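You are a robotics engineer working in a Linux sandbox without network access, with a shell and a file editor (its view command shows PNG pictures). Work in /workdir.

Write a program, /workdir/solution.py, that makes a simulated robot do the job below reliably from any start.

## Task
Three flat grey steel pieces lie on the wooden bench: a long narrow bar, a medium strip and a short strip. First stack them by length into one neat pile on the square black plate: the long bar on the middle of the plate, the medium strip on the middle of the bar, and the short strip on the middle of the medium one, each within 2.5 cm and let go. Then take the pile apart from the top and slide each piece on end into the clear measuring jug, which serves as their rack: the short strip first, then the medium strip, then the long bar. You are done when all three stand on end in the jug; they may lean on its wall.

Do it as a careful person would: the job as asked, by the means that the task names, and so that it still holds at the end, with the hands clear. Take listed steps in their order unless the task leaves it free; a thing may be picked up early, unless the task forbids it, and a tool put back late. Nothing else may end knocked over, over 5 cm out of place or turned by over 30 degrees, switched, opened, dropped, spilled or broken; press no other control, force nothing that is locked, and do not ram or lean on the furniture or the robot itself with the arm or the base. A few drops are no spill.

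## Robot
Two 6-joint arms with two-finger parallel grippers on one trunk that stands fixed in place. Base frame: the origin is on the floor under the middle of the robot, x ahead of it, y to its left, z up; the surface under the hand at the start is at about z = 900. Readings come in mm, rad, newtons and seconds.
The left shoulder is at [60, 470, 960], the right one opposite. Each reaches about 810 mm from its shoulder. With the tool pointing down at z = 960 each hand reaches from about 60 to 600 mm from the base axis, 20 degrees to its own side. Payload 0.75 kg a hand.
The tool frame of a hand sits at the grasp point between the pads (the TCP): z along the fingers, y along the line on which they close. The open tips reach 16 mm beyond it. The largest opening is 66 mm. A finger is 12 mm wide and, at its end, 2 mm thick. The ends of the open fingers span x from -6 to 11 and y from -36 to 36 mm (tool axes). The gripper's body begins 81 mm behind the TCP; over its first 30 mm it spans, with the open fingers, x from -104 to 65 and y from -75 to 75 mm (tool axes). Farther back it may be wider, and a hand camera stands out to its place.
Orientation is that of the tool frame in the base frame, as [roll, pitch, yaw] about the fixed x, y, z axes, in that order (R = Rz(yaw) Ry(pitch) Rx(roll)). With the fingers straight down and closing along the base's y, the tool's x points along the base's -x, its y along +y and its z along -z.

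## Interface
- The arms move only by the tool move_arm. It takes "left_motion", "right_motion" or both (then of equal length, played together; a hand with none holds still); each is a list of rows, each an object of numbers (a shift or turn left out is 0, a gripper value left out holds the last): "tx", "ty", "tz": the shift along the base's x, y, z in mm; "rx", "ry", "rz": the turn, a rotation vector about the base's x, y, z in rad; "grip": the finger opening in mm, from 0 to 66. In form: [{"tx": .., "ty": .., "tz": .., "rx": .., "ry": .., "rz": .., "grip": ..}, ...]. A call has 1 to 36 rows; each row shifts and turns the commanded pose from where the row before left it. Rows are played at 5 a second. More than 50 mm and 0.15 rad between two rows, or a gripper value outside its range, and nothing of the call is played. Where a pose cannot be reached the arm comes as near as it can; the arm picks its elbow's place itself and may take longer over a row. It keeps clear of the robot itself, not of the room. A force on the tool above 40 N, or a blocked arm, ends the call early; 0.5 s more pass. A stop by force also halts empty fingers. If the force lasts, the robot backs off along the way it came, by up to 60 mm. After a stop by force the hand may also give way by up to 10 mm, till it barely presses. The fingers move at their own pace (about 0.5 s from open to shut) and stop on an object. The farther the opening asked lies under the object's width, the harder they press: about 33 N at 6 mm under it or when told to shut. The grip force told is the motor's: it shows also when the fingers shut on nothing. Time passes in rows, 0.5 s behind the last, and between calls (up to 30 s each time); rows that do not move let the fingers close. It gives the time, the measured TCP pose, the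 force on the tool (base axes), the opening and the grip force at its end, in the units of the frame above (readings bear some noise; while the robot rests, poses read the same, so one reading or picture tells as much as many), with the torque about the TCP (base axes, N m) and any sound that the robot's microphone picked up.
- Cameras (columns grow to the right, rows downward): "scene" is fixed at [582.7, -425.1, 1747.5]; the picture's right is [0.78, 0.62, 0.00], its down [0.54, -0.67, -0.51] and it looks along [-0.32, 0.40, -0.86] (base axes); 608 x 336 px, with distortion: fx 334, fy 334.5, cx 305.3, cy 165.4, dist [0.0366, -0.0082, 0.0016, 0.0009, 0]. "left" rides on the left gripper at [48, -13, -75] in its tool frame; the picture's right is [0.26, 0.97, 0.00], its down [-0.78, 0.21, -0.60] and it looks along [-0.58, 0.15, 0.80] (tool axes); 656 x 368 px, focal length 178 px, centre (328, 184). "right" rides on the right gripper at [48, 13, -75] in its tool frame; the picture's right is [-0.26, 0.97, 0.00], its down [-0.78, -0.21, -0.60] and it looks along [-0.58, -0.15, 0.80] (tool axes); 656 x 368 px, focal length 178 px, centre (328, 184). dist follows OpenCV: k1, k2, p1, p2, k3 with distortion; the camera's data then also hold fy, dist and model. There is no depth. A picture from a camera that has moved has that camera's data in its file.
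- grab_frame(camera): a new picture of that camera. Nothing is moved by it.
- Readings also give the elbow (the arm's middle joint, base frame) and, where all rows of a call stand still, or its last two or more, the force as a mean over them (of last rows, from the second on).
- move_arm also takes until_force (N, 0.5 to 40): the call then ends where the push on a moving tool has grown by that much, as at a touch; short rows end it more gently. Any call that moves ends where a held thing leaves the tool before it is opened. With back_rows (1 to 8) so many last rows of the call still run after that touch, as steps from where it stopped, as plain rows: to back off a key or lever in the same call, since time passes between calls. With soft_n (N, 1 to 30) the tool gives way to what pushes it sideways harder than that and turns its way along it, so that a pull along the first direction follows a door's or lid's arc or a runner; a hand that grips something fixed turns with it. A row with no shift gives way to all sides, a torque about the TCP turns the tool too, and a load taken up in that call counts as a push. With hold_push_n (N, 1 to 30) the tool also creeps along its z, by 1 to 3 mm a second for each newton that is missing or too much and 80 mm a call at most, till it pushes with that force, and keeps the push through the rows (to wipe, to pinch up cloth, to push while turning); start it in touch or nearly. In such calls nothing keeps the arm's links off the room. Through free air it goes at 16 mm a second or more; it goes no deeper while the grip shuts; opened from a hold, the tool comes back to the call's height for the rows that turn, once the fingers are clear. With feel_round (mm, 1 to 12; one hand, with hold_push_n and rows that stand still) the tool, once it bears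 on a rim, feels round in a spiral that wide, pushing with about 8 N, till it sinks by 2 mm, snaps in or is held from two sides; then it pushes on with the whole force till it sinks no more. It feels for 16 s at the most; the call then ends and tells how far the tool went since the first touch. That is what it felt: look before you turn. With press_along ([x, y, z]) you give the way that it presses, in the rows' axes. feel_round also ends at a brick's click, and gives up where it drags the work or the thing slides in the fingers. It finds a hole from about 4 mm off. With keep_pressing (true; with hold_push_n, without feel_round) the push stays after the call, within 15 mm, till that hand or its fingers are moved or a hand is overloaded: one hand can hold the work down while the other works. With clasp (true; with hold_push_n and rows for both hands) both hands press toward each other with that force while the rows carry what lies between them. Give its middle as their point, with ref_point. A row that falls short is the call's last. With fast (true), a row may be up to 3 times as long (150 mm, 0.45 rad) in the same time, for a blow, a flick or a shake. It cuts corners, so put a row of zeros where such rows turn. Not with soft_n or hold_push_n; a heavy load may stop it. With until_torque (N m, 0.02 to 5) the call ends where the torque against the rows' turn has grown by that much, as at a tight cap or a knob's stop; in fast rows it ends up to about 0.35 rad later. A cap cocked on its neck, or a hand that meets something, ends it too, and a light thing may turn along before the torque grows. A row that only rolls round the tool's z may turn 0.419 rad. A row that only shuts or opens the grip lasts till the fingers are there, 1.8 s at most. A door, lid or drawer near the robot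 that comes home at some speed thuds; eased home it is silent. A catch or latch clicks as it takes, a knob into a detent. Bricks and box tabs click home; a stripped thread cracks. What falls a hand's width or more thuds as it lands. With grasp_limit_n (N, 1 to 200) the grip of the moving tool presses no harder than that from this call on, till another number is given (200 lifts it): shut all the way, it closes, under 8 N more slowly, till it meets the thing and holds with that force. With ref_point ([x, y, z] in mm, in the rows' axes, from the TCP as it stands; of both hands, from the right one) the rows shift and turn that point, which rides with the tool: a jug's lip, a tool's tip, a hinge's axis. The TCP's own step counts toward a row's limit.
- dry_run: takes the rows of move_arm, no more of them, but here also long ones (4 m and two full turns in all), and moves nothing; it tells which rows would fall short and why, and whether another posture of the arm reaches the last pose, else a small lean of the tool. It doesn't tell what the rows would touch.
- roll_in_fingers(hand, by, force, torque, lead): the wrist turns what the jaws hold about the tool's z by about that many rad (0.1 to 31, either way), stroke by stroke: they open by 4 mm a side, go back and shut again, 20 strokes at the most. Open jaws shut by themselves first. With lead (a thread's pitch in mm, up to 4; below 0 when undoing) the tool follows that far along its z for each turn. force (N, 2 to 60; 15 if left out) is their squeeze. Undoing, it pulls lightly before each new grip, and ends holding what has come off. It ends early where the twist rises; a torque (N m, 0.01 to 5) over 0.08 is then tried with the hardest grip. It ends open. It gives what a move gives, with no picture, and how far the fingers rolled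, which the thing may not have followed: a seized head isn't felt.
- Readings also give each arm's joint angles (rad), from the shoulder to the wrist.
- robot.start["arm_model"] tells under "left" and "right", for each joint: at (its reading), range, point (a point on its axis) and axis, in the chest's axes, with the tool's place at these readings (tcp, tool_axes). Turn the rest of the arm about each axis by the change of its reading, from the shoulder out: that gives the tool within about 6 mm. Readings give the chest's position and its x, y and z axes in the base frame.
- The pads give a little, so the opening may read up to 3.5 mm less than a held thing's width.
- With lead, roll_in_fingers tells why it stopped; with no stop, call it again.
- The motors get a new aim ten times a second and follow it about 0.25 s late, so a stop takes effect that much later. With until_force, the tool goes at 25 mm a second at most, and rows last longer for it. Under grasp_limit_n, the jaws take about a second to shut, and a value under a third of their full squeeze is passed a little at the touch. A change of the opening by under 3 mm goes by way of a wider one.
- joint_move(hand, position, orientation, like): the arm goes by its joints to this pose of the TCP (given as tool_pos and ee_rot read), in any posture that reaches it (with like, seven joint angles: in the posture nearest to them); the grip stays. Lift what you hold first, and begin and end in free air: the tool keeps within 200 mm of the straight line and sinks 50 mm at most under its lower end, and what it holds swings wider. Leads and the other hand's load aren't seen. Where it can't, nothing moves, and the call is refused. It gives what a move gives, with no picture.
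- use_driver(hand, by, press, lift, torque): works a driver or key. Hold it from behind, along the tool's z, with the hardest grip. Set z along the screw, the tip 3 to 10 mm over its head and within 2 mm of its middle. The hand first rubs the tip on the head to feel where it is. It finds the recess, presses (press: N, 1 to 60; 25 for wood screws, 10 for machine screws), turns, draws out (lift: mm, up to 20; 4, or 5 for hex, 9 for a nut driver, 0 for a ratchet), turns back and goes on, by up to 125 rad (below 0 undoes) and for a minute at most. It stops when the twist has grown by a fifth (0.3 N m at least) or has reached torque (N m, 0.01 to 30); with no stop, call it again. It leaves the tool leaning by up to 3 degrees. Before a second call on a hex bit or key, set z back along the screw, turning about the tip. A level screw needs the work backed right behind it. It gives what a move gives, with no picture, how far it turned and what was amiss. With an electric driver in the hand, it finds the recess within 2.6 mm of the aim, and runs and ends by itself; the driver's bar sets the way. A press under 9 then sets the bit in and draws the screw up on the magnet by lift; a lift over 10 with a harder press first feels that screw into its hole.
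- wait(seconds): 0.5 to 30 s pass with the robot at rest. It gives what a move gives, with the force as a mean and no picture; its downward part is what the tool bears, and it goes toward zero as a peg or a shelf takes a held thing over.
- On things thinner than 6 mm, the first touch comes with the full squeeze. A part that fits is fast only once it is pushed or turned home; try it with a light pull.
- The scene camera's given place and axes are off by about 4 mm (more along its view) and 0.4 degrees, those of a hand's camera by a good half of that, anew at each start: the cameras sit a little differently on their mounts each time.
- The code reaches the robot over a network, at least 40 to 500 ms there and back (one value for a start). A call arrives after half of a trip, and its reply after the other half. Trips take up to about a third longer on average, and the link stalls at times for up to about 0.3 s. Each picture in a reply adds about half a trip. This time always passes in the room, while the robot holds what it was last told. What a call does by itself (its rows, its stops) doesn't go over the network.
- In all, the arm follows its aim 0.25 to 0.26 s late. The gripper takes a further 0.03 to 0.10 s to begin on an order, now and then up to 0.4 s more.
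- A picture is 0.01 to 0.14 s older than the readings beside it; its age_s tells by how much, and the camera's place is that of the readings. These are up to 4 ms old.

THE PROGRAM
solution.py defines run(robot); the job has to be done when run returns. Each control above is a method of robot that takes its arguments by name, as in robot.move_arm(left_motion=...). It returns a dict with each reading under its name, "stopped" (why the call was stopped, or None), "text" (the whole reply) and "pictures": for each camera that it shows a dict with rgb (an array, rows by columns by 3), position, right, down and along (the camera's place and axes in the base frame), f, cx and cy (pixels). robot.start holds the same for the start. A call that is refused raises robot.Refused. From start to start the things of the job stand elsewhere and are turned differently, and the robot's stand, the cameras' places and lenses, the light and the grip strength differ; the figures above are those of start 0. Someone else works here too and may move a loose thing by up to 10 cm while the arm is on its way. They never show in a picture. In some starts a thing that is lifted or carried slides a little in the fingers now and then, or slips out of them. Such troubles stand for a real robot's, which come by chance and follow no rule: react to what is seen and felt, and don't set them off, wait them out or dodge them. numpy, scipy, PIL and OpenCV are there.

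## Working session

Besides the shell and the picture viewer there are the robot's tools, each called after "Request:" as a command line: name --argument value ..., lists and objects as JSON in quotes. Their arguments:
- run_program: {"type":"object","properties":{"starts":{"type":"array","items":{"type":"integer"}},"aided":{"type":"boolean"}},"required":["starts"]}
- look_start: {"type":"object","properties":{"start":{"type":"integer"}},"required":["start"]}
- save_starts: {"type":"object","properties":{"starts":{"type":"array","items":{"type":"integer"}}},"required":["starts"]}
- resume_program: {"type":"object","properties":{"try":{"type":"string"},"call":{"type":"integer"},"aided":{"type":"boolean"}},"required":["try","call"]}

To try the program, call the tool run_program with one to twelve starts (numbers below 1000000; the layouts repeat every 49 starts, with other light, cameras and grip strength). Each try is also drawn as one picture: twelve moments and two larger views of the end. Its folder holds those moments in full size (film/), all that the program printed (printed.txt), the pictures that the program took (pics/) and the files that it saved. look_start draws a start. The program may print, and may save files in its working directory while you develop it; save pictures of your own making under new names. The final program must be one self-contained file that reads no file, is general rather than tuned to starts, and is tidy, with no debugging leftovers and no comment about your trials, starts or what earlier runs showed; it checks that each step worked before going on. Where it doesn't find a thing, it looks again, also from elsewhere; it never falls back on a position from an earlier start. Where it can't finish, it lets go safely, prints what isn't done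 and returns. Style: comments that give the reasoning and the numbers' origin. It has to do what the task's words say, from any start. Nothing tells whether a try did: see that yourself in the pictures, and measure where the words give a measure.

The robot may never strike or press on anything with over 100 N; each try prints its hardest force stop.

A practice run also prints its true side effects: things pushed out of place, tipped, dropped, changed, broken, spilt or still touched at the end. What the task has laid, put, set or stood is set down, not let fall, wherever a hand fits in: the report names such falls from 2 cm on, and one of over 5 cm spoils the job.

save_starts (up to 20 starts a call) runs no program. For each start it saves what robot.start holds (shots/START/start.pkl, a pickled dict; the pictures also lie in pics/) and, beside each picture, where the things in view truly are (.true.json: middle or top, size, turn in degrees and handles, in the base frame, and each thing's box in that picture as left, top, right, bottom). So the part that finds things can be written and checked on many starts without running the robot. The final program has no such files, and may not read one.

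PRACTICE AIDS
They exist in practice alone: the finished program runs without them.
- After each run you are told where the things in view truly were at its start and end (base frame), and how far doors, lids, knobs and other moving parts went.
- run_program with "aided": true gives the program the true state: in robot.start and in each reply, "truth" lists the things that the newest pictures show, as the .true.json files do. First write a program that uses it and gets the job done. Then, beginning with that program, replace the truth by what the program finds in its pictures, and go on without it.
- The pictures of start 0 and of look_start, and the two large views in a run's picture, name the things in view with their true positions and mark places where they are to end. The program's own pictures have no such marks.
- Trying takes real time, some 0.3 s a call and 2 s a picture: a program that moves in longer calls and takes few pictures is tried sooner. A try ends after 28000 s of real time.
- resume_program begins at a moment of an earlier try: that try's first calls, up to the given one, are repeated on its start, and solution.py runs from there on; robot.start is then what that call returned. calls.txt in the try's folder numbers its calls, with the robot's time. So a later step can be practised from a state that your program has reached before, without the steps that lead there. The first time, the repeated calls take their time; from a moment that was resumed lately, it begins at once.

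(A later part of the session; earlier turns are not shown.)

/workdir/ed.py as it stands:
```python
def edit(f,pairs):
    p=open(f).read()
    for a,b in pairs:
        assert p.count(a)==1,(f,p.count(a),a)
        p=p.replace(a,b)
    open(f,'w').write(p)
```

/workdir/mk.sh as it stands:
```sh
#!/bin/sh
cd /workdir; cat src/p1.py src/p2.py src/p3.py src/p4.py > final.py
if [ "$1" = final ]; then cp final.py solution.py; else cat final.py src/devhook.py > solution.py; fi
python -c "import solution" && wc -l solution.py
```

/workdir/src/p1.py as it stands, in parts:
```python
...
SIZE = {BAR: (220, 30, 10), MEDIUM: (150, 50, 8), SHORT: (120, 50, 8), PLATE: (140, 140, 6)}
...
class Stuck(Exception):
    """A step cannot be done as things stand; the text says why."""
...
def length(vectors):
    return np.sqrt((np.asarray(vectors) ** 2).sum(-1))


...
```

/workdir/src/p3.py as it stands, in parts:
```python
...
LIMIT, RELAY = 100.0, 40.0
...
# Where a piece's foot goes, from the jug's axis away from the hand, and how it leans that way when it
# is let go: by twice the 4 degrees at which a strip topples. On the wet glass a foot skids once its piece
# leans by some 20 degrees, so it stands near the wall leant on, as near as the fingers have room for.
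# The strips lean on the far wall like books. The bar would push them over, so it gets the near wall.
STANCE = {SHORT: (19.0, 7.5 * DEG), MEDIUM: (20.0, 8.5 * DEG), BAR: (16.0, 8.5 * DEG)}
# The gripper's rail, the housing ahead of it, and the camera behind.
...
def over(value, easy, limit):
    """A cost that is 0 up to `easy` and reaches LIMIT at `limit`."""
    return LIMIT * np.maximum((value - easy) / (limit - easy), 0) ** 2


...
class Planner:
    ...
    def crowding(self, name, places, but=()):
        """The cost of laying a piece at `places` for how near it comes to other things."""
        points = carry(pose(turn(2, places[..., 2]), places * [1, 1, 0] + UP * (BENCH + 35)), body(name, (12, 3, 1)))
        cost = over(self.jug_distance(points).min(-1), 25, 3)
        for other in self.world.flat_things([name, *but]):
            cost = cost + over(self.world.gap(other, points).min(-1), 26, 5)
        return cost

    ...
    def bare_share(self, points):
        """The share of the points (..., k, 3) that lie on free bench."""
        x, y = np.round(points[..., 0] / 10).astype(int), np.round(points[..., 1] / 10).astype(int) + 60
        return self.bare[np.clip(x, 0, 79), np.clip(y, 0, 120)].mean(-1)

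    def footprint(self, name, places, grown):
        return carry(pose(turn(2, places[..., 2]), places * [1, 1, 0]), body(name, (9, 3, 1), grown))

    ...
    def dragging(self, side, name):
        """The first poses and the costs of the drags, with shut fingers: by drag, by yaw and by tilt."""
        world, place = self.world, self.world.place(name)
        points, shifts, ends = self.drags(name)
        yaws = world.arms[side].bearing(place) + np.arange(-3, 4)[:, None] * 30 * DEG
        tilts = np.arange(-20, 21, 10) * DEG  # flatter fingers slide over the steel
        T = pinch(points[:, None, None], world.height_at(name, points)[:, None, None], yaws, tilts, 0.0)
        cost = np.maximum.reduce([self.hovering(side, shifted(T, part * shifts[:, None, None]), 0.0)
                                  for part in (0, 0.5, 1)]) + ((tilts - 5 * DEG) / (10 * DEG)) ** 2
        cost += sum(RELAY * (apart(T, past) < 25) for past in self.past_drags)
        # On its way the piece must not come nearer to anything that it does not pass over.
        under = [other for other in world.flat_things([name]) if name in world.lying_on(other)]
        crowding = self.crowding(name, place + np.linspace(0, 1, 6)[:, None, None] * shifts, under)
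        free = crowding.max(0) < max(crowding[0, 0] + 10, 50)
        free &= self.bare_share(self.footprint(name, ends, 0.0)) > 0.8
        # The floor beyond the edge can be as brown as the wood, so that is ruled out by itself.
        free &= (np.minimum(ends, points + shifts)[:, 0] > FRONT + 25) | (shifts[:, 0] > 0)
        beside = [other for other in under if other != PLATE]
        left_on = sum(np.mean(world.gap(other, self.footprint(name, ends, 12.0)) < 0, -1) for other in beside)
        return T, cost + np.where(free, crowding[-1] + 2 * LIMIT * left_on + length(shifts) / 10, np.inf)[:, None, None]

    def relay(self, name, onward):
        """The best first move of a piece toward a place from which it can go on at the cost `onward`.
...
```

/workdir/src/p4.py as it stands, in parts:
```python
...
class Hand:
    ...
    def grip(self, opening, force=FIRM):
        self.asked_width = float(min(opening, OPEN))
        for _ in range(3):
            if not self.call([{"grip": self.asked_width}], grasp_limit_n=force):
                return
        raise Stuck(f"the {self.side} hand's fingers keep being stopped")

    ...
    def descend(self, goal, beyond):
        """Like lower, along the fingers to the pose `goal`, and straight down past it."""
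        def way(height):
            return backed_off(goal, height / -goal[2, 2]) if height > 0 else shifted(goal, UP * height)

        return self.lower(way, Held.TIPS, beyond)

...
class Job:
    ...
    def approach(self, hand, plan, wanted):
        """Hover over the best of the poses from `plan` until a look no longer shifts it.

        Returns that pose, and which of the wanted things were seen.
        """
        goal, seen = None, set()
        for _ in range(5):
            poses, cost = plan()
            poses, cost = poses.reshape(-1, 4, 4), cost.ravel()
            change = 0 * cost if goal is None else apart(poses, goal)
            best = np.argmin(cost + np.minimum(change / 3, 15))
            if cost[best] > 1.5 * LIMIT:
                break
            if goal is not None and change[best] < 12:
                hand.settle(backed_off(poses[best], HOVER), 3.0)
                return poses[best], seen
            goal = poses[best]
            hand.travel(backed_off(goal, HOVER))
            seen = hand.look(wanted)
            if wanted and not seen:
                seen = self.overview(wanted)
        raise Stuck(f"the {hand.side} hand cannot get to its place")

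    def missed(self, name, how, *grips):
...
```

```bash
cd /workdir && sed -n 400,770p src/p4.py
```

```text
            raise Stuck(f"something has come to lie on the {name}")
        on_bench = planner.tip_level(name) == BENCH
        flush = not on_bench and planner.flush(name, grip)
        if not on_bench:
            grip = shifted(grip, UP * (self.sound(hand, name, grip) + SPARE * flush - tip_height(grip)))
        # Each finger comes down in the middle of the free space on its side.
        left, right = np.clip((planner.finger_room(name, grip) - 4) / 2, 1.5, 8.0)
        grip = shifted(grip, grip[:3, 1] * (left - right) / 2)
        hand.grip(SIZE[name][1] + left + right)
        for _ in range(4):
            touch = hand.descend(grip, 8.0 if on_bench else 0.0)
            if not flush or tip_height(hand.pose) > tip_height(grip) - SPARE + 0.7:
                break
            hand.slide(-25 * grip[:3, 2])  # a joint that breaks free can take the hand too deep
        else:
            raise Stuck(f"the fingers do not stop level with the {name}")
        if touch is not None and touch > 4.5:
            raise self.missed(name, "leaves a finger no room to come down", grip)
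        if touch is not None and on_bench:
            world.feel(side, BENCH)
        place = world.place(name)
        # From this close a piece on other steel may not show, but there the fingers have felt it.
        if (self.gone(name, hand.look([name])) and on_bench) or length((world.place(name) - place)[:2]) > 8:
            raise self.missed(name, "has moved from between the fingers")
        hand.grip(0, LOOSE[name] if offset else FIRM)
        if not hand.holds(name):
            raise self.missed(name, "was missed by the fingers", grip)
        planner.vain_grips, self.missed_at = [], np.zeros(3)
        hand.held = Held.between(name, hand.pose, world.frame(name))
        del world.lying[name]
        if not offset:
            with self.lifting(hand):
                hand.back_off()

    @contextlib.contextmanager
    def lifting(self, hand):
        """A piece that cannot be lifted may be caught under another, so it is let go again."""
        try:
            yield
        except Stuck:
            if hand.held:
                self.sink(hand)
            raise

    def let_go(self, hand):
        """Open the fingers on a piece that lies flat, draw back, and see where it lies."""
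        name, frame = hand.held.name, hand.pose @ hand.held.frame
        self.world.put(name, [frame[0, 3], frame[1, 3], np.arctan2(frame[1, 0], frame[0, 0])], 4.0)
        hand.held = None
        hand.grip(SIZE[name][1] + 16)
        hand.back_off()
        hand.grip(OPEN)
        if name not in hand.look([name]):
            raise self.missed(name, "does not lie where it was put")

    def put(self, hand, aim, watched=()):
        """Set a level piece down on the place that `aim` gives; the `watched` things bear on that."""
        world, held = self.world, hand.held

        def plan():
            frames = [world.lying_frame(held.name, place, world.resting(held.name, place))
                      for place in (aim(), aim() + UP * np.pi)]
            poses = np.array(frames) @ np.linalg.inv(held.frame)
            return poses, self.planner.hovering(hand.side, poses, hand.width + 16, held)

        goal, seen = self.approach(hand, plan, watched)
        if watched and not seen and hand.excess < 0:  # the load hides too much, so look from aside
            if not self.inspect(hand.side, world.place(PLATE), watched, []):
                raise Stuck("the plate does not lie as it did")
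            goal, _ = self.approach(hand, plan, ())
        # If the pile is gone from under it, the piece goes on down to the bench.
        touch = hand.descend(goal, tip_height(goal) - BENCH + 10)
        if touch is None or touch > 20:
            raise Stuck(f"the {held.name} does not come to rest where it should")
        self.let_go(hand)

    def sink(self, hand):
        """Set a piece down right where it is, for want of a way to anywhere else."""
        name, start, room = hand.held.name, hand.pose, self.planner.floor_room(hand.pose, None)
        hand.grip(0, LOOSE[name])
        hand.lower(lambda height: shifted(start, (height - room) * UP), Held.TIPS, 35.0)
        hand.held = hand.held.swung(yaw_and_tilt(hand.pose)[1] - np.pi / 2)
        self.let_go(hand)

    def stand_up(self, hand, swing):
        """Raise the pinched end until the piece hangs at about this swing, then clamp it."""
        name, planner = hand.held.name, self.planner
        with self.lifting(hand):
            for poses in np.split(planner.lift(hand.side, name, hand.pose, swing), 4):
                hand.play(poses)
        hand.settle(poses[-1], 6.0)
        force = LOOSE[name]
        for _ in range(4):
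            tilt = yaw_and_tilt(hand.pose)[1]
            hand.held = hand.held.swung(np.clip(hand.held.swing, tilt - HANG, tilt + HANG))
            hand.gauge(hand.picture())
            hang, short = abs(tilt - hand.held.swing), swing - hand.held.swing
            if hang > 2 * HANG:
                force *= 0.8
                hand.grip(0, force)
            elif -10 * DEG < short < 7 * DEG:
                break
            else:  # the hand has to tilt farther than the swing wanted, by what friction holds
                hand.held = hand.held.swung(swing)
                hand.travel(planner.retilt(hand.side, hand.pose, hand.held, swing + np.sign(short) * hang))
        hand.grip(0)

    def lay_down(self, hand, spots, ahead=0.0):
        """Lay what a hand holds on the best of the spots, `ahead` being the cost of going on from each."""
        planner, held = self.planner, hand.held
        flat, upright, cost = planner.laying(hand.side, held, spots)
        total = cost + (ahead + length(spots[:, :2] - hand.pose[:2, 3]) / 40)[:, None] + 1e6 * (cost > LIMIT)
        best = np.unravel_index(np.argmin(total), total.shape)
        if not held.hangs:
            return self.put(hand, lambda: spots[best[0]])
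        # The foot is stood on the bench, and the loosened hand swings down about it.
        hand.travel(shifted(upright[best], 30 * UP))
        if hand.lower(lambda height: shifted(upright[best], height * UP), held.foot, 25.0) is None:
            raise Stuck(f"the {held.name} does not come to stand on the bench")
        hand.grip(0, LOOSE[held.name])
        arc = planner.arc(flat[best], SIZE[held.name][0] / 2 + held.ahead, 1.0, held.swing + HANG)
        for poses in np.array_split(arc[9:0:-1], 4):
            hand.play(poses)
        hand.descend(flat[best], 10.0)
        hand.held = held.swung(yaw_and_tilt(hand.pose)[1] - np.pi / 2)
        self.let_go(hand)

    def drag(self, side, name, which):
        """Slide a piece under the shut fingers, out of a place where it cannot be pinched."""
        hand, planner = self.use(side), self.planner
        start, seen = self.approach(hand, lambda: [v[which] for v in planner.dragging(side, name)], [name])
        if self.gone(name, seen):
            raise self.missed(name, "does not lie as it did")
        _, shift, place = (v[which] for v in planner.drags(name))
        planner.past_drags.append(start)
        hand.grip(3)
        if hand.descend(start, 10.0) is None:
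            raise self.missed(name, "does not lie at the height thought")
        hand.advance(shifted(hand.pose, np.linspace(0, 1, 15)[1:, None] * shift), hold_push_n=8, press_along=[0, 0, -1])
        self.world.moved_to(name, place)
        hand.back_off()
        hand.grip(OPEN)
        if name not in hand.look([name]):
            self.world.lose(name, place)
            self.take_stock()

    def relay(self, name, onward, direct=np.inf):
        """Move a piece to another place if it goes on from there for less than `direct`."""
        if direct < RELAY:
            return False
        cost, side, kind, detail, spots, ahead = self.planner.relay(name, onward)
        if min(cost, direct) > 2 * LIMIT:  # it may be hemmed in, so a neighbour has to give way
            if any(self.relay(other, lambda spots: 0.0, 1.5 * LIMIT) for other in self.world.neighbours(name)):
                return True
        if cost + RELAY * (direct < 1.5 * LIMIT) >= direct:
            return False
        hand = self.hands[side]
        if kind == "drag":
            self.drag(side, name, detail)
            return True
        if kind == "end":
            self.pick(side, name, self.planner.end_offset(name))
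            self.stand_up(hand, detail)
        else:
            self.pick(side, name, 0.0, detail)
        self.lay_down(hand, spots, ahead)
        return True

    def uncover(self, names):
        """Move the topmost of these pieces out of the way, if there is any."""
        for name in reversed(self.world.flat_things()):
            if name in names:
                if not self.relay(name, lambda spots: 0.0):
                    raise Stuck(f"the {name} is in the way and out of reach")
                return True
        return False

    # -- the pile

    def piled(self, name):
        """Whether a piece lies well within the 25 mm allowed, and squarely enough to bear the next."""
        world = self.world
        off = world.place(name) - world.place(UNDER[name])
        along, across = np.abs(off[:2] @ turn(2, world.place(name)[2])[:2, :2])
        return (abs(world.lying[name][0] - self.planner.pile_height(name)) < 1 and np.hypot(along, across) < 17
                and (name == BAR or across < 9 and abs(wrap(off[2], np.pi)) < 10 * DEG))

    def build_pile(self):
        """Do one handling toward the pile. Returns whether it is finished."""
        world, planner = self.world, self.planner
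        name = next((name for name in PIECES if not self.piled(name)), None)
        if name is None:
            self.pile_was_built = True
            return True
        under, later = UNDER[name], PIECES[PIECES.index(name) + 1:]
        if self.uncover([other for other in later if other in world.lying_on(name) + world.lying_on(PLATE)]):
            return False
        yaw = planner.pile_yaw() if name == BAR else None

        def aim():
            return np.r_[world.place(under)[:2], yaw] if name == BAR else world.place(under)

        put = {side: planner.piling(side, name, aim()) for side in self.hands}
        direct, side = min(((planner.picks(s, name, 0.0)[1] + put[s]).min(), s) for s in self.hands)
        if not self.relay(name, lambda spots: np.minimum.reduce([
                (planner.grips(s, name, spots, BENCH, 0.0)[1] + put[s]).min((-2, -1)) for s in self.hands]), direct):
            self.pick(side, name, 0.0, put[side])
            self.put(self.hands[side], aim, [PLATE, *PIECES[:PIECES.index(name)]])
        return False

    # -- the jug

    def choose_racking(self):
        """The arm and the heading for all three pieces, so that they come to lean like books."""
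        choices = []
        for side in self.hands:
            cost, yaw = self.planner.rack_yaw(side)
            cost += sum(min(self.planner.picks(side, name, self.planner.end_offset(name))[1].min(), 1.5 * RELAY)
                        for name in PIECES if name not in self.racked)
            choices.append((cost, side, yaw))
        return min(choices)[1:]

    def rack_next(self):
        """Do one handling toward the jug. Returns whether all three stand in it."""
        planner = self.planner
        name = next((name for name in reversed(PIECES) if name not in self.racked), None)
        if name is None:
            return True
        if self.uncover(self.world.lying_on(name)):
            return False
        if not self.racked or planner.best_swing(self.racking[0], name, self.racking[1])[0] > LIMIT:
            self.racking = self.choose_racking()
        (side, yaw), offset = self.racking, planner.end_offset(name)
        if not self.relay(name, lambda spots: planner.grips(side, name, spots, BENCH, offset)[1].min((-2, -1)),
                          planner.picks(side, name, offset)[1].min()):
            self.pick(side, name, offset)
            self.stand_up(self.hands[side], planner.best_swing(side, name, yaw)[1])
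            self.slide_in(self.hands[side], yaw)
            self.check_rack(side, name)
        return False

    def slide_in(self, hand, yaw):
        """Stand the hanging piece on the jug's floor and let go of it."""
        world, planner, name = self.world, self.planner, hand.held.name
        world.jug_content = max(world.jug_content, JUG_RIM)
        views, seen, misses, self.at_jug = [], set(), 0, name
        for _ in range(8):
            cost, lean = planner.slide_in(hand.side, hand.held, yaw)
            if cost > 2 * LIMIT:
                raise Stuck("the jug stands out of reach")

            def way(height):  # after a miss the foot keeps more to the middle
                return planner.in_jug(held, yaw, JUG_FLOOR + height, lean, 1 - misses % 3 / 2)

            held, place = hand.held, world.place(JUG)
            hand.travel(way(ENTRY))
            seen |= self.overview([JUG])
            if not seen:  # from here the hand's camera cannot see the jug
                seen = self.inspect(hand.side, place, [JUG], views)
                continue
            if length((world.place(JUG) - place)[:2]) > 8:
                continue
            hand.gauge(hand.picture())
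            held = hand.held
            hand.settle(way(ENTRY), 3.0)
            way_out = way(np.linspace(-22.0, ENTRY, 100))
            try:  # it takes some 20 N to wedge the foot in between the wall and the foot before it
                touch = hand.lower(way, held.foot, 22.0, 10.0 if self.racked else 3.5)
                # A foot that catches on the rim turns the piece in the fingers. Held loosely, it turns back.
                if not hand.gauge(hand.picture()) and misses < 3:
                    hand.grip(0, LOOSE[name])
                elif touch is not None and touch < 22 + 6 * misses:
                    self.racked.append(name)
                    hand.held = None
                    # Within the rim the fingers have room to open by 3 mm a side.
                    hand.grip(SIZE[name][1] + (20 if name == BAR else 6))
                    return
            finally:
                first = np.argmin(length((way_out - hand.pose)[:, :3, 3]))
                hand.follow(way_out[first:100 if hand.held else 75], 12.0)  # empty fingers are clear sooner
            hand.grip(0)
            misses += 1
        raise Stuck(f"the {name} does not go into the jug")

    def check_rack(self, side, name):
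        """See that the jug still stands, and that the piece has not come to lie beside it."""
        world, place = self.world, self.world.place(JUG)
        world.jug_content = max(world.jug_content, JUG_FLOOR + SIZE[name][0])
        world.lose(name, place)
        world.doubt([JUG])
        self.hands[side].grip(OPEN)
        self.use(None)
        stands = self.overview([JUG]) or self.inspect(side, place, [JUG], [])
        # The piece was let go on the floor of the jug, unless that had been moved away just before.
        if not stands or length((world.place(JUG) - place)[:2]) > 25:
            self.use(None)
            if self.overview([name]):  # the scene camera is too far off to be believed alone
                world.lose(name, world.place(name))
                if self.inspect(side, world.place(name), [name], []):
                    self.racked.remove(name)
                    raise Stuck(f"the {name} lies beside the jug")
        if not stands:
            raise Stuck("the jug does not stand as it did")

    # -- when something goes wrong

    def free_hands(self):
        """Get the hands clear of what they are at, and lay down what they hold."""
        for hand in self.hands.values():
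            if not hand.held and hand.width > hand.asked_width + 4:  # the fingers have shut on something else
                hand.grip(hand.width + 8)
            if hand.held and not hand.held.hangs and hand.excess > 0:
                self.sink(hand)
            if self.planner.floor_room(hand.pose, hand.held) < 20:
                hand.back_off()
            if hand.held:
                hand.look()
                self.lay_down(hand, self.planner.free_spots(hand.held.name, hand.pose[:3, 3]))
            hand.grip(OPEN)

    def persist(self, step):
        """Repeat a step until it reports that it is finished, taking stock after each mishap."""
        troubles, shaken = [], False
        for _ in range(HANDLINGS):
            try:
                if shaken:
                    self.free_hands()
                    self.take_stock()
                    self.study_jug()
                    shaken = False
                if step():
                    return
            except Stuck as stuck:
                troubles, shaken = troubles + [str(stuck)], True
                if troubles[-REPEATS:] == [str(stuck)] * REPEATS:
                    raise
                print(f"Trying again: {stuck}.")
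        raise Stuck("too much keeps going wrong")

    def wind_up(self):
        """End with empty hands that are clear of everything."""
        for _ in range(3):
            try:
                self.free_hands()
                self.use(None)
                return
            except Stuck as stuck:
                print(f"While putting the arms away: {stuck}.")
        for hand in self.hands.values():
            with contextlib.suppress(Stuck):
                if hand.held:
                    self.sink(hand)


def run(robot):
    job = Job(robot)
    try:
        for step in (job.survey, job.build_pile, job.rack_next):
            job.persist(step)
        print("Done: the pile was built, and all three pieces stand in the jug.")
    except Stuck as stuck:
        undone = [] if job.pile_was_built else ["building the pile"]
        undone += [f"standing the {name} in the jug" for name in reversed(PIECES) if name not in job.racked]
        print(f"Given up: {stuck}. Not done: {', '.join(undone) or 'seeing that the jug still stands'}.")
    finally:
        job.wind_up()
```

```bash
cd /workdir && cat t70.py t71.py; cat keep/049_start445/printed.txt | head -40; ls keep/049_start445 | head
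```

```text
import sys,pickle
exec(open('final.py').read())
np.set_printoptions(precision=1,suppress=True,linewidth=200)
def held_of(t): return None if t is None else Held(*t)
def world_of(L,snap):
    w=World({h:Arm(h,L['start']) for h in('left','right')});w.__dict__.update(pickle.loads(pickle.dumps(snap)));w.loads={k:held_of(v) for k,v in w.loads.items()};return w
def planner_of(L,i):
    w0=world_of(L,L['looks'][0]['after']);P=Planner(w0,L['start']['pictures']);e=L['looks'][0];pic=Picture('scene',e['data']);w0.prepare(pic);P.map_bench(pic)
    P.world=world_of(L,L['looks'][i]['after']);return P
if __name__=='__main__':
    L=pickle.load(open('keep/049_start445/log.pkl','rb'))
    P=planner_of(L,32);w=P.world
    for k in range(268,277):
        rep=L['calls'][k][2];T=w.true_pose('left',w.arms['left'].reading(rep))
        print(k,'tips z',[round(carry(T,finger_sections(66,s)[0])[:,2].min(),1) for s in(1,-1)],'camera edge',carry(T,CAMERA_EDGE)[:,2].min().round(1),'body',carry(T,HAND_BODY)[:,2].min().round(1),np.array(yaw_and_tilt(T))/DEG,rep['left_contact_force'],[ (t['centre'],t['tilt']) for t in rep['truth'] if 'short' in t['name']])
    P=planner_of(L,40);w=P.world
    for side in w.arms:
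        for off in (0.,-40.):
            T,c=P.picks(side,SHORT,off);print(side,off,c.min(-1),c.argmin(-1),P.finger_room(SHORT,T)[:,6].tolist())
    pts,sh,ends=P.drags(SHORT)
    for side in w.arms: print(side,P.dragging(side,SHORT)[1].min((-2,-1)).reshape(-1,3).T)
    print(sh[::3,:2].T)
exec(open('t70.py').read().split("if __name__")[0])
L=pickle.load(open('keep/049_start445/log.pkl','rb'));P=planner_of(L,40);w=P.world;name=SHORT;place=w.place(name)
pts,sh,ends=P.drags(name)
under=[o for o in w.flat_things([name]) if name in w.lying_on(o)];print(under)
cr=P.crowding(name,place+np.linspace(0,1,6)[:,None,None]*sh,under)
print(cr[0,0]);print(cr.max(0).reshape(-1,3).T);print(cr[-1].reshape(-1,3).T);print(P.bare_share(P.footprint(name,ends,0.)).reshape(-1,3).T)
print(np.minimum(ends,pts+sh)[:,0].reshape(-1,3).T)
yaws=w.arms['left'].bearing(place)+np.arange(-3,4)[:,None]*30*DEG;tilts=np.arange(-20,21,10)*DEG
T=pinch(pts[:,None,None],w.height_at(name,pts)[:,None,None],yaws,tilts,0.)
print(np.maximum.reduce([P.hovering('left',shifted(T,p*sh[:,None,None]),0.) for p in(0,.5,1)]).min((-2,-1)).reshape(-1,3).T)
print(np.maximum.reduce([P.hovering('right',shifted(pinch(pts[:,None,None],w.height_at(name,pts)[:,None,None],w.arms['right'].bearing(place)+np.arange(-3,4)[:,None]*30*DEG,tilts,0.),p*sh[:,None,None]),0.) for p in(0,.5,1)]).min((-2,-1)).reshape(-1,3).T)
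[210] Trying again: the short strip has slipped out of the fingers.
[292] Trying again: the short strip has slipped out of the fingers.
[331] Trying again: the short strip leaves a finger no room to come down.
[376] Trying again: the short strip leaves a finger no room to come down.
[403] Trying again: the left hand cannot get to its place.
[413] Trying again: the left hand cannot get to its place.
[417] Trying again: the left hand cannot get to its place.
[421] Trying again: the left hand cannot get to its place.
[425] Trying again: the left hand cannot get to its place.
[429] Given up: the left hand cannot get to its place. Not done: standing the short strip in the jug, standing the medium strip in the jug, standing the long bar in the jug.
END ('lon', 0, 906.0, 215) ('med', 0, 916.0, 214) ('sho', 23, 900.0, 102)
calls 343 looks 45 cpu 35
calls.txt
film
film.png
log.pkl
log.txt
pics
printed.txt
solution.py
```

```bash
cd /workdir && export OMP_NUM_THREADS=1 && python t70.py; python t71.py; grep -v '^$' keep/049_start445/log.txt | tail -70 | cut -c1-200
```

```text
268 tips z [np.float64(920.9), np.float64(946.2)] camera edge 940.4 body 940.4 [38.1 45.1] [-0.4, -1.8, 5.4] [([384.0, 218.0, 913.0], 23)]
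269 tips z [np.float64(918.0), np.float64(942.2)] camera edge 937.9 body 937.9 [37.7 44.9] [-0.1, 3.5, 3.0] [([384.0, 218.0, 913.0], 23)]
270 tips z [np.float64(908.7), np.float64(933.6)] camera edge 928.0 body 928.0 [37.8 45.2] [-0.7, -1.5, 5.1] [([384.0, 218.0, 913.0], 23)]
271 tips z [np.float64(902.5), np.float64(927.1)] camera edge 921.8 body 921.8 [37.7 45.2] [-3.5, -1.8, 8.3] [([384.0, 218.0, 913.0], 23)]
272 tips z [np.float64(902.3), np.float64(927.0)] camera edge 921.4 body 921.4 [37.4 45.3] [-8.5, -0.8, 14.3] [([384.0, 218.0, 913.0], 23)]
273 tips z [np.float64(902.0), np.float64(926.5)] camera edge 921.4 body 921.4 [37.4 45.1] [-16.0, 5.7, 16.2] [([384.0, 218.0, 913.0], 23)]
274 tips z [np.float64(902.0), np.float64(926.3)] camera edge 921.5 body 921.5 [37.3 45. ] [-22.1, 7.7, 21.7] [([384.0, 218.0, 913.0], 23)]
275 tips z [np.float64(902.3), np.float64(927.0)] camera edge 922.3 body 922.3 [38.  44.7] [-13.6, 8.1, 11.1] [([384.0, 218.0, 913.0], 23)]
276 tips z [np.float64(920.8), np.float64(945.7)] camera edge 941.5 body 941.5 [39.6 44.3] [1.6, 1.2, -9.7] [([384.0, 218.0, 913.0], 23)]
left 0.0 [206.  381.5] [13  1] [[24, 19], [18, 24]]
left -40.0 [ 82.3 382.1] [13 13] [[24, 24], [24, 24]]
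right 0.0 [3293.7 7422.5] [13  0] [[24, 19], [18, 24]]
right -40.0 [ 2458.9 14642.5] [13  1] [[24, 24], [24, 24]]
left [[inf inf inf inf inf inf inf inf inf inf inf inf]
 [inf inf inf inf inf inf inf inf inf inf inf inf]
 [inf inf inf inf inf inf inf inf inf inf inf inf]]
right [[inf inf inf inf inf inf inf inf inf inf inf inf]
 [inf inf inf inf inf inf inf inf inf inf inf inf]
 [inf inf inf inf inf inf inf inf inf inf inf inf]]
[[ 32.2   6.1 -23.7 -39.5 -32.2  -6.1  23.7  39.5  32.2 -32.2  32.2 -32.2]
 [ 23.7  39.5  32.2   6.1 -23.7 -39.5 -32.2  -6.1  23.7 -23.7  23.7 -23.7]]
['long bar']
158.24094202361292
[[ 182.3  207.8  392.7  204.9  189.9  734.9 1029.2  732.1  182.3  189.9  182.3  189.9]
 [ 187.2  743.4 1054.6  344.1  177.4 1091.8 2152.4 1556.1  187.2  177.4  187.2  177.4]
 [ 187.2 1035.9 1178.8  344.3  170.3 1142.3 2580.1 2365.6  187.2  170.3  187.2  170.3]]
[[ 170.   207.8  392.7  204.9  189.9  734.9 1029.2  732.1  170.   189.9  170.   189.9]
 [ 135.9  743.4 1054.6  316.4    0.4  926.4 2152.4 1556.1  135.9    0.4  135.9    0.4]
 [   2.5  912.1 1118.2   40.8    0.   384.7 2580.1 2365.6    2.5    0.     2.5    0. ]]
[[1.  1.  0.9 1.  1.  1.  1.  1.  1.  1.  1.  1. ]
 [1.  0.7 0.6 1.  1.  1.  1.  1.  1.  1.  1.  1. ]
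 [1.  0.6 0.4 1.  1.  1.  1.  1.  1.  1.  1.  1. ]]
[[413.6 387.4 357.7 341.9 349.2 375.3 405.1 420.9 384.6 320.1 413.6 349.2]
 [445.9 393.5 334.  302.3 316.9 369.3 428.7 460.5 416.9 287.9 445.9 316.9]
 [478.1 399.6 310.4 262.8 284.7 363.2 452.4 500.  449.1 255.7 478.1 284.7]]
[[ 60.1 277.4 247.7  49.6  11.9  11.9  15.1  11.9  16.1   0.   69.2  52.9]
 [ 61.2 424.2 312.9  49.6  11.9  32.3  43.9  43.9  66.5   0.   63.5  52.9]
 [ 63.9 424.2 413.8  43.9  11.9  43.9  67.   67.   73.2   0.   73.9  52.9]]
[[ 6636.1  6838.8  5653.8  4562.4  4562.4  4562.4  4562.4  5223.9  4741.5  3224.3  9050.1  6400.2]
 [ 9351.   9838.5  7050.5  4562.4  4562.4  4562.4  4562.4  6087.   6878.3  3224.3 12359.7  6400.2]
 [12727.7 13572.   8793.3  4562.4  4562.4  4562.4  4562.4  7185.6  9658.6  3224.3 16346.9  6400.2]]
[296   367]   travel left [309. 177. 957.] yt[37. 45.] off [-1.5  1.  -3.1] room 47 el 104
[297   367]   look#36 left cam [ 0.2 -0.4 -0.8] conf f,jug,med,pla,sho  seen sho pla[-2.  -5.9  0.6] jug[-3.5 -4.7  0. ] lon[-1.1 -6.3  0.3] med[-3.6 -5.8  0.4] <[908.5   0.  -21.3] t23 z909.0>sho[-2.
[299   369]   grip (np.float64(66.0),) -> 66.0
[307   376]   lower -> 6.0 off [-5.5 -3.   6. ] el 106
[307   376] PRINT Trying again: the short strip leaves a finger no room to come down.
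[307   376] free_hands 
[310   379]   grip (66.0,) -> 66.1
[311   380]   grip (66.0,) -> 65.6
[311   380] take_stock 
[314   388]   travel left [ 300.  560. 1180.] yt[21. 11.] off [ 0.7  1.3 -0.5] room 198 el 78
[315   388]   look#37 scene cam [-0.   0.1  0. ] conf jug,lon,med,pla sho=0.53 seen jug,lon,med,pla pla[-2.  -5.9  0.6] jug[-3.6 -4.7  0. ] lon[-0.3 -6.5  0.5] med[-3.2 -6.2  0.6] H2 0.2s
[318   397]   travel left [ 280.  180. 1210.] yt[-88.  10.] off [0.7 1.1 1.2] room 165 el 47
[319   397]   look#38 left cam [ 0.5 -0.2  1.5] conf f,lon,med,pla sho=0.89 seen  pla[-2.  -5.9  0.6] jug[-3.6 -4.7  0. ] lon[-0.5 -6.4  0.4] med[-3.3 -5.4  0.5] H2 0.2s
[322   403]   travel left [ 280.  180. 1130.] yt[-18. -10.] off [0.2 0.2 0.5] room 90 el 56
[323   403]   look#39 left cam [0.2 0.  0.9] conf f,jug,lon,med,pla sho=0.88 seen  pla[-2.  -5.9  0.6] jug[-3.6 -4.7  0. ] lon[-0.6 -6.4  0.3] med[-3.5 -5.3  0.4] H2 0.3s
[323   403]   heap short strip 3.37/3 [381.2 211.   36.6] [909.1   0.  -22.8]
[323   403]   untangle {'short strip'} pla[-2.  -5.9  0.6] jug[-3.6 -4.7  0. ] lon[-0.6 -6.4  0.3] med[-3.5 -5.3  0.4] <[909.1   0.  -22.8] t23 z909.0>sho[-2.8 -7.  -1.4]
[323   403] racking left -28
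[323   403]   relay? short strip ['210.30', 'left', 'end', '0.17']
[323   403] pick  left short strip -40.00
[323   403] PRINT Trying again: the left hand cannot get to its place.
[323   403] free_hands 
[324   407]   grip (66.0,) -> 66.1
[325   408]   grip (66.0,) -> 65.6
[325   408] take_stock 
[328   413]   travel left [ 300.  560. 1180.] yt[21. 11.] off [ 0.8  1.  -0.1] room 198 el 79
[329   413]   look#40 scene cam [-0.   0.1  0.1] conf jug,lon,med,pla,sho  seen jug,lon,med,pla,sho pla[-2.  -5.8  0.6] jug[-3.6 -4.6  0. ] lon[ 0.1 -6.6  0.4] med[-3.2 -5.9  0.6] <[909.1   0.  -22.8]
[329   413] racking left -28
[329   413]   relay? short strip ['207.62', 'left', 'end', '0.17']
[329   413] pick  left short strip -40.00
[329   413] PRINT Trying again: the left hand cannot get to its place.
[329   413] free_hands 
[330   416]   grip (66.0,) -> 66.1
[331   417]   grip (66.0,) -> 65.6
[331   417] take_stock 
[332   417]   look#41 scene cam [0.  0.  0.1] conf jug,lon,med,pla,sho  seen jug,lon,med,pla,sho pla[-2.1 -5.8  0.6] jug[-3.6 -4.6  0. ] lon[ 0.4 -6.7  0.5] med[-3.  -6.3  0.7] <[909.1   0.  -22.8] t2
[332   417] racking left -28
[332   417]   relay? short strip ['209.53', 'left', 'end', '0.17']
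[332   417] pick  left short strip -40.00
[332   417] PRINT Trying again: the left hand cannot get to its place.
[332   417] free_hands 
[333   420]   grip (66.0,) -> 66.1
[334   421]   grip (66.0,) -> 65.6
[334   421] take_stock 
[335   421]   look#42 scene cam [0.  0.  0.1] conf jug,lon,med,pla,sho  seen jug,lon,med,pla,sho pla[-2.1 -5.8  0.6] jug[-3.6 -4.6  0. ] lon[ 0.6 -7.   0.6] med[-2.9 -6.4  0.8] <[909.1   0.  -22.8] t2
[335   421] racking left -28
[335   421]   relay? short strip ['209.43', 'left', 'end', '0.17']
[335   421] pick  left short strip -40.00
[335   421] PRINT Trying again: the left hand cannot get to its place.
[335   421] free_hands 
[336   424]   grip (66.0,) -> 66.1
[337   425]   grip (66.0,) -> 65.6
[337   425] take_stock 
[338   425]   look#43 scene cam [ 0.  -0.   0.1] conf jug,lon,med,pla,sho  seen jug,lon,med,pla,sho pla[-2.1 -5.8  0.6] jug[-3.6 -4.6  0. ] lon[ 0.5 -7.2  0.8] med[-2.9 -6.5  0.8] <[909.1   0.  -22.8]
[338   425] racking left -28
[338   425]   relay? short strip ['211.40', 'left', 'end', '0.17']
[338   425] pick  left short strip -40.00
[338   425] PRINT Trying again: the left hand cannot get to its place.
[338   425] free_hands 
[339   428]   grip (66.0,) -> 66.1
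[340   429]   grip (66.0,) -> 65.6
[340   429] take_stock 
[341   429]   look#44 scene cam [ 0.  -0.   0.1] conf jug,lon,med,pla,sho  seen jug,lon,med,pla,sho pla[-2.1 -5.8  0.6] jug[-3.6 -4.6  0. ] lon[ 0.2 -7.4  0.9] med[-2.9 -6.5  0.8] <[909.1   0.  -22.8]
[341   429] racking left -28
[341   429]   relay? short strip ['211.08', 'left', 'end', '0.17']
[341   429] pick  left short strip -40.00
[341   429] PRINT Given up: the left hand cannot get to its place. Not done: standing the short strip in the jug, standing the medium strip in the jug, standing the long bar in the jug.
[341   429] free_hands 
[342   432]   grip (66.0,) -> 66.1
[343   432]   grip (66.0,) -> 65.6
```

```bash
cd /workdir && export OMP_NUM_THREADS=1 && cat > e30.py <<'EOF'
from ed import edit
edit('src/p3.py',[
("""        # On its way the piece must not come nearer to anything that it does not pass over.
""","""        # On its way the piece should not come nearer to anything that it does not pass over.
"""),
("""        free = crowding.max(0) < max(crowding[0, 0] + 10, 50)
        free &= self.bare_share(self.footprint(name, ends, 0.0)) > 0.8
""","""        nearer = np.maximum(crowding.max(0) - max(crowding[0, 0] + 10, 50), 0)
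        free = (nearer < RELAY) & (self.bare_share(self.footprint(name, ends, 0.0)) > 0.8)
"""),
("""        return T, cost + np.where(free, crowding[-1] + 2 * LIMIT * left_on + length(shifts) / 10, np.inf)[:, None, None]
""","""        on_the_way = nearer + crowding[-1] + 2 * LIMIT * left_on + length(shifts) / 10
        return T, cost + np.where(free, on_the_way, np.inf)[:, None, None]
"""),
])
edit('src/p4.py',[
("""        raise Stuck(f"the {hand.side} hand cannot get to its place")
""","""        self.planner.vain_grips = []  # if there is nothing better, they deserve another try
        raise Stuck(f"the {hand.side} hand cannot get to its place")
"""),
("""        if touch is not None and touch > 4.5:
""","""        if touch is not None and touch > 3:  # closer fingers may pass what they have met beside the piece
            hand.grip(SIZE[name][1] + 3)
            touch = hand.descend(grip, 8.0 if on_bench else 0.0)
        if touch is not None and touch > 4.5:
"""),
("""        cost, side, kind, detail, spots, ahead = self.planner.relay(name, onward)
""","""        if direct > 1.5 * LIMIT:  # no hand would try that
            direct += 1.5 * LIMIT
        cost, side, kind, detail, spots, ahead = self.planner.relay(name, onward)
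"""),
])
EOF
python e30.py && ./mk.sh && python t70.py | tail -9; sed -n 1,80p src/p1.py
```

```text
2425 solution.py
right -40.0 [ 2458.9 14642.5] [13  1] [[24, 24], [24, 24]]
left [[269.2 535.    inf 301.5 248.6   inf   inf   inf 225.2   inf 278.3 289.6]
 [237.7   inf   inf   inf   inf   inf   inf   inf 243.    inf 239.9   inf]
 [103.6   inf   inf   inf   inf   inf   inf   inf 112.9   inf 113.6   inf]]
right [[ 6841.2  7092.3     inf  4810.3  4795.1     inf     inf     inf  4946.6     inf  9255.2  6632.9]
 [ 9523.5     inf     inf     inf     inf     inf     inf     inf  7050.8     inf 12532.2     inf]
 [12763.4     inf     inf     inf     inf     inf     inf     inf  9694.3     inf 16382.6     inf]]
[[ 32.2   6.1 -23.7 -39.5 -32.2  -6.1  23.7  39.5  32.2 -32.2  32.2 -32.2]
 [ 23.7  39.5  32.2   6.1 -23.7 -39.5 -32.2  -6.1  23.7 -23.7  23.7 -23.7]]
"""Stack three steel pieces on the plate, then stand them on end in the jug.

Units are mm and rad in the robot's base frame; a pose is a 4 x 4 matrix.

The arms' readings are off by millimetres and degrees, so every picture is used twice: the edges
of the things correct both their places and a model of those errors (class World). All motion is
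planned in true poses and turned into readings at the last moment (class Hand).

The pieces are too flat to be gripped from the side and too heavy to be held level by one end.
So each is pinched near one end, that end is raised, and the piece swivels between the fingertips
under its own weight until it hangs; then it is clamped and lowered to the jug's floor.
"""
import contextlib

import cv2
import numpy as np
from scipy.optimize import least_squares
from scipy.spatial.transform import Rotation

DEG = np.pi / 180
UP = np.array([0.0, 0.0, 1.0])
BENCH = 900.0
FRONT = 300.0  # the bench's near edge lies at this x or before it, by how the robot stands
# The part of the bench that is searched (x from, x to, y from, y to): all that the arms can reach.
AREA = (230.0, 740.0, -560.0, 600.0)

BAR, MEDIUM, SHORT, PLATE, JUG = "long bar", "medium strip", "short strip", "plate", "jug"
PIECES = (BAR, MEDIUM, SHORT)
THINGS = PIECES + (PLATE, JUG)
# Length, width and thickness.
SIZE = {BAR: (220, 30, 10), MEDIUM: (150, 50, 8), SHORT: (120, 50, 8), PLATE: (140, 140, 6)}
WEIGHT = {name: np.prod(SIZE[name]) * 77e-6 for name in PIECES}  # in N, as steel
# The moment about a shoulder (N m) up to which it lifts: that of the rated payload, half a metre out.
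# Beyond it the shoulder still holds and lowers, since then its friction helps.
LIFTS = 13.6
# The jug is a cone; its handle and its spout stand out on opposite sides.
JUG_FLOOR, JUG_RIM, WATER_LEVEL = 904.0, 1045.0, 968.5
FOOT_RADIUS, RIM_RADIUS, WALL, HANDLE_REACH, SPOUT_REACH = 50.5, 60.0, 2.5, 101.0, 72.0
# The middle line of the handle: radius, height and half its width.
HANDLE = np.array([[68, 1035, 12], [77, 1035, 12], [86, 1032, 11], [93, 1025, 10], [96, 1012, 9], [96, 998, 8],
                   [96, 984, 8], [96, 970, 7], [95, 956, 6], [95, 942, 5]], float)
BEARINGS = np.arange(72) * 5 * DEG

OPEN = 66.0
# Cross-sections of a finger: tool z, x from and to, and from and to outward of the pad's plane.
FINGER = np.array([[16, -2, 8, 0, 2], [-20, -12, 16, 1, 17], [-42, -14, 22, 3, 23],
                   [-55, -17, 28, 5, 26], [-70, -17, 24, 5, 26], [-100, -30, 21, 5, 26]], float)
# The outline of an open fingertip as its own camera sees it: tool x, outward of the pad, tool z.
FINGERTIP = np.array([[15.4, 17.2, -20], [8, 2, 16.2], [8, 0, 16.2], [-1.8, 0, 16.2], [-14.3, 3.3, -20]])


class Stuck(Exception):
    """A step cannot be done as things stand; the text says why."""


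# ---------------------------------------------------------------------------------- geometry

def turn(axis, angle):
    """Rotation matrices about axis 0, 1 or 2, for any array of angles."""
    angle = np.asarray(angle, float)
    i, j = (axis + 1) % 3, (axis + 2) % 3
    R = np.zeros(angle.shape + (3, 3))
    R[..., axis, axis] = 1
    R[..., i, i] = R[..., j, j] = np.cos(angle)
    R[..., j, i] = np.sin(angle)
    R[..., i, j] = -R[..., j, i]
    return R


def pose(R, p):
    p = np.asarray(p, float)
    T = np.zeros(np.broadcast_shapes(R.shape[:-2], p.shape[:-1]) + (4, 4))
    T[..., :3, :3], T[..., :3, 3], T[..., 3, 3] = R, p, 1
    return T


def carry(T, points):
    """Points (k, 3) given in the frames T (..., 4, 4), as (..., k, 3) in the outer frame."""
    return points @ np.swapaxes(T[..., :3, :3], -1, -2) + T[..., None, :3, 3]
```

```bash
cd /workdir && export OMP_NUM_THREADS=1 && cat > e31.py <<'EOF'
from ed import edit
edit('src/p3.py',[
("""# is let go: by twice the 4 degrees at which a strip topples. On the wet glass a foot skids once its piece
# leans by some 20 degrees, so it stands near the wall leant on, as near as the fingers have room for.
# The strips lean on the far wall like books. The bar would push them over, so it gets the near wall.
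""","""# is let go: by twice the 4 degrees at which a strip topples, so all three come to lean on the far wall
# like books. On the wet floor a foot skids once its piece leans by some 20 degrees, so it is stood as
# near that wall as the fingers have room for.
"""),
])
EOF
python e31.py && ./mk.sh && (timeout 550 python mock.py 0 24 5 -n -w -j > o1.txt 2>&1 &  timeout 550 python mock.py 24 48 6 -n -w -j > o2.txt 2>&1; wait); grep -c . o1.txt o2.txt; grep -h -i "FAIL\|Error\|Given" o1.txt o2.txt | head; tail -n 3 o1.txt o2.txt | cut -c1-200
```

```text
2425 solution.py
o1.txt:5
o2.txt:2
6 FAIL picks 2 calls 71 room 50  strain 0  9s drag the left hand cannot get to its place. the left hand cannot get to its place.
      PRINT Given up: the left hand cannot get to its place. Not done: building the pile, standing the short strip in the jug, standing the medium strip in the jug, standing the long bar in the jug.
==> o1.txt <==
      JUMBLE long bar [490.4  93.9  -7.6] side 56 [906.  -0.  -0.]
      drag left long bar 17
      PRINT Given up: the left hand cannot get to its place. Not done: building the pile, standing the short strip in the jug, standing the medium strip in the jug, standing the long bar in the jug.

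==> o2.txt <==
30 ok picks 8 calls 197 room -16 pick/back_off/slide/follow z967 w50 t28 strain 20  15s drag
37 ok picks 5 calls 146 room -0 relay/drag z933 w3 t20 strain 19  13s drag
```

```bash
cd /workdir && cat o1.txt o2.txt | cut -c1-250; cat mock.py
```

```text
0 ok picks 7 calls 172 room -3 relay/lay_down z1002 w50 t45 strain 15  10s 
6 FAIL picks 2 calls 71 room 50  strain 0  9s drag the left hand cannot get to its place. the left hand cannot get to its place.
      JUMBLE long bar [490.4  93.9  -7.6] side 56 [906.  -0.  -0.]
      drag left long bar 17
      PRINT Given up: the left hand cannot get to its place. Not done: building the pile, standing the short strip in the jug, standing the medium strip in the jug, standing the long bar in the jug.
30 ok picks 8 calls 197 room -16 pick/back_off/slide/follow z967 w50 t28 strain 20  15s drag
37 ok picks 5 calls 146 room -0 relay/drag z933 w3 t20 strain 19  13s drag
"""Logic test with a kinematic stand-in: python mock.py first last seed [-q] [-n: no troubles] [-v]"""
import sys,time,traceback,copy
exec(open('final.py').read())
from dv import load
np.set_printoptions(precision=1,suppress=True,linewidth=200)
TN={BAR:'sawn flat bar',MEDIUM:'long butt strip',SHORT:'short butt strip',PLATE:'scaly cover plate',JUG:'water jug'}
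def tplace(T,n):
    t=T[TN[n]];c=np.array(t['centre'],float);a=np.radians(t['yaw'])
    if n==JUG:c=c-14.5*heading(a)
    return np.array([c[0],c[1],a])
G={}
def ev(*a):
    G['ev'].append(' '.join(str(x) for x in a))
    if '-v' in sys.argv: print('   ',*a)
class R:
    Refused=RuntimeError
    def __init__(s,start): s.start=start
    def grab_frame(s,camera): return s.start
def sync(w):
    t=G['t'];w.lying={}
    for n in t.lying: w.put(n,t.place(n),1.)
    w.handle_votes=-20.*(np.abs(wrap(BEARINGS-t.place(JUG)[2]))>6*DEG)
def study(w,pic,wanted):
    sync(w);return {n for n in wanted if n in G['t'].lying}
World.study=study
World.gauge=lambda w,pic,held:held
Hand.picture=lambda s:type('P',(),{})()
Hand.slack=lambda s,a:(np.full(6,1e-9),np.zeros(6))
def free(t,n,pl):
    p=Planner(t,{});pts=carry(pose(turn(2,pl[2]),pl*[1,1,0]+UP*935),body(n,(12,3,1))) if n!=JUG else pl*[1,1,0]+ring(62,935)
    if pts[:,0].min()<290 or pts[:,0].max()>(700 if n!=JUG else 680) or np.abs(pts[:,1]).max()>520: return False
    if n!=JUG and p.jug_distance(pts).min()<5: return False
    return all(t.gap(o,pts).min()>4 for o in t.flat_things([n]))
def disturb():
    t,rng=G['t'],G['rng']
    for _ in range(50):
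        n=rng.choice([n for n in t.lying if n==JUG or ((t.lying[n][0]==BENCH or '-w' in sys.argv) and not t.lying_on(n)) or n==PLATE and '-w' in sys.argv])
        if n==PLATE and t.lying_on(n):
            pl=t.place(n)+np.r_[heading(rng.uniform(0,7))[:2]*rng.uniform(40,100),rng.uniform(-.3,.3)];u=copy.deepcopy(t);u.moved_to(n,pl);riders=t.lying_on(n);v=copy.deepcopy(u)
            for m in riders+[n]: del v.lying[m]
            if all(free(v,m,u.place(m)) for m in riders+[n]): t.moved_to(n,pl);ev('MOVED pile',pl);return
            continue
        pl=t.place(n)+np.r_[heading(rng.uniform(0,7))[:2]*rng.uniform(40,100),rng.uniform(-.4,.4)]
        if free(t,n,pl): t.put(n,pl,1.);ev('MOVED',n,pl);return
def call(s,rows,driven=0.,**o):
    w,t,rng=s.world,G['t'],G['rng'];G['calls']+=1
    if 'grip' in rows[0]:
        g=rows[0]['grip'];s.width=g
        if g==0:
            if not s.held:
                tips=carry(s.pose,Held.TIPS[None])[0]
                n=[n for n in t.flat_things([PLATE]) if t.gap(n,tips)<0][-1];del t.lying[n];s.width=SIZE[n][1]
            else: s.width=SIZE[s.held.name][1]
        return None
    T=w.readings[s.side];p=Planner(t,{})
    for r in rows:
        T0=T;T=nudged(T,np.array([r.get(k,0) for k in('tx','ty','tz','rx','ry','rz')]))
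        ins=length((carry(T,Held.TIPS[None])[0]-t.frame(JUG)[:3,3])[:2])<50;room=p.room(s.side,T,s.width,s.held,ins)
        wh=lambda:'/'.join([f.name for f in traceback.extract_stack() if f.filename=='<string>'][3:-2])
        if s.held:
            k=wh().split('/');k='/'.join([x for x in k if x in('pick','put','stand_up','slide_in','lay_down','back_off','travel','inspect','sink')]);prop=k=='stand_up' and p.floor_room(T,None)<SIZE[s.held.name][0]-INSET[s.held.name]-20
            ex=s.arm.burden(T,WEIGHT[s.held.name]*(PROPPED if prop else 1))-LIFTS;up=(s.arm.joints(T)-s.arm.joints(T0))[1]*1000
            if ex>0:
                e=G['ex'].setdefault(s.held.name[:3]+':'+k,[0,0]);e[0]=max(e[0],ex);e[1]+=max(up,0)*(ex>.15)
        if room<G['room']: G['room']=float(room);G['rw']=wh()+' z%.0f w%.0f t%.0f'%(T[2,3],s.width,yaw_and_tilt(T)[1]/DEG)
        if G['calls']>12 and p.strain(s.side,T)>G['strain']: G['strain']=float(p.strain(s.side,T));G['sw']=wh()
    w.readings[s.side]=T;s.aim=s.angles
    if s.held and len(rows)>2 and rng.random()<G['slip'] and p.floor_room(T,None)>10:
        n=s.held.name;c=(T@s.held.frame)[:3,3];s.held=None;w.lose(n,c);s.width=0
        if length((c-t.place(JUG))[:2])<45: ev('SLIP into jug',n)
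        else:
            for k in range(200):
                pl=np.r_[c[:2]+rng.normal(size=2)*(20+k/3),rng.uniform(0,3.2)]
                if free(t,n,pl) or (k<3 and t.gap(PLATE,pl)<-20): break
            t.put(n,pl,1.);ev('SLIP',n,pl)
        raise Stuck(f"the {n} has slipped out of the fingers")
Hand.call=call
def lower(s,way,probe,beyond,push=3.5):
    s.advance([way(10.)]);s.advance([way(0.)]);return 0.
Hand.lower=lower
_tr=Hand.travel
def travel(s,goal):
    if G['moves'] and G['rng'].random()<.06 and apart(s.pose,goal)>100: G['moves']-=1;disturb()
    _tr(s,goal)
Hand.travel=travel
World.feel=lambda *a:None
_lg=Job.let_go
def let_go(s,h):
    f=h.pose@h.held.frame;G['t'].put(h.held.name,[f[0,3],f[1,3],np.arctan2(f[1,0],f[0,0])],1.);_lg(s,h)
Job.let_go=let_go
_sh=Job.drag
def drag(s,side,n,which):
    ev('drag',side,n,which)
    def p2(m,pl): G['t'].moved_to(m,pl);World.moved_to(s.world,m,pl)
    s.world.moved_to=p2
    try:_sh(s,side,n,which)
    finally: del s.world.moved_to
Job.drag=drag
_pk=Job.pick
def pick(s,side,n,off,onward=0.):
    ev('pick',side[0],n[:3],'end' if off else 'mid',s.world.place(n)*[1,1,1/DEG],'%.0f'%s.planner.picks(side,n,off)[1].min());G['picks']+=1;_pk(s,side,n,off,onward)
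Job.pick=pick
_put0=Job.put
def jput(job,hand,aim,watched=()):
    n=hand.held.name;r=G['rng'];t=G['t']
    if '-j' in sys.argv and watched and n not in G['j']:
        G['j'].add(n)
        for _ in range(99):
            a=aim();side=r.choice([-1,1])*(r.uniform(20,85) if n==BAR else r.uniform(9,48) if n==MEDIUM else r.uniform(12,58));along=r.normal()*28;yaw=r.normal()*(8 if r.random()<.7 else 45)*DEG
            p=a+heading(a[2])*along+heading(a[2]+np.pi/2)*side+UP*yaw
            if job.planner.jug_distance(job.planner.footprint(n,p,0.)+UP*915).min()>0: break
        hand.held=None;job.world.lose(n,p);hand.width=0;t.put(n,p,1.);ev('JUMBLE',n,p*[1,1,1/DEG],'side %.0f'%side,t.lying[n]*[1,1/DEG,1/DEG])
        raise Stuck(f"the {n} has slipped out of the fingers")
    return _put0(job,hand,aim,watched)
Job.put=jput
if '-j' in sys.argv: Job.rack_next=lambda s:True
_pr=print
def print(*a):
    if G.get('on'): ev('PRINT',*a)
    else: _pr(*a,flush=True)
def ev(*a): G['ev'].append(' '.join(str(x) for x in a))
if __name__=='__main__':
  a,b,seed=map(int,sys.argv[1:4]);step=2 if '-2' in sys.argv else 1
  for i in range(a,b+1,step):
    s,T=load(i);t=World({h:Arm(h,s) for h in('left','right')})
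    for n in (PLATE,JUG)+PIECES: t.put(n,tplace(T,n),1.)
    t.handle_votes=-20.*(np.abs(wrap(BEARINGS-t.place(JUG)[2]))>6*DEG)
    q='-n' not in sys.argv;G.update(j=set(),sw='',rw='',ex={},t=t,rng=np.random.default_rng(seed*100+i),ev=[],calls=0,room=99.,strain=0.,picks=0,slip=.02*q,moves=2*q,on=True);t0=time.time()
    try: run(R(s))
    except Exception: ev(traceback.format_exc())
    G['on']=False;ok=any('Done' in e for e in G['ev'])
    other=[e for e in G['ev'] if 'PRINT' in e and not any(k in e for k in('Done','slipped','has moved from'))]
    if not ok or other or G['room']<3 or G['strain']>100 or G['picks']>10 or '-v' in sys.argv: print(i,'ok' if ok else 'FAIL','picks',G['picks'],'calls',G['calls'],'room %.0f %s strain %.0f %s'%(G['room'],G['rw']*(G['room']<3),G['strain'],G['sw']*(G['strain']>100)),'%.0fs'%(time.time()-t0),'drag'*any('drag' in e for e in G['ev']),*[o[20:] for o in other[:2]])
    if G['ex'] and '-x' in sys.argv: print(i,'picks',G['picks'],*['%s %.1f/%.0f'%(k,*v) for k,v in G['ex'].items()])
    if not ok or '-v' in sys.argv:
        for e in ([e for e in G['ev'] if 'JUMBLE' in e][-1:]+G['ev'][-2:] if '-j' in sys.argv and '-v' not in sys.argv else G['ev'][-(60 if '-v' in sys.argv else 14):]): print('     ',e[-600:])
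```

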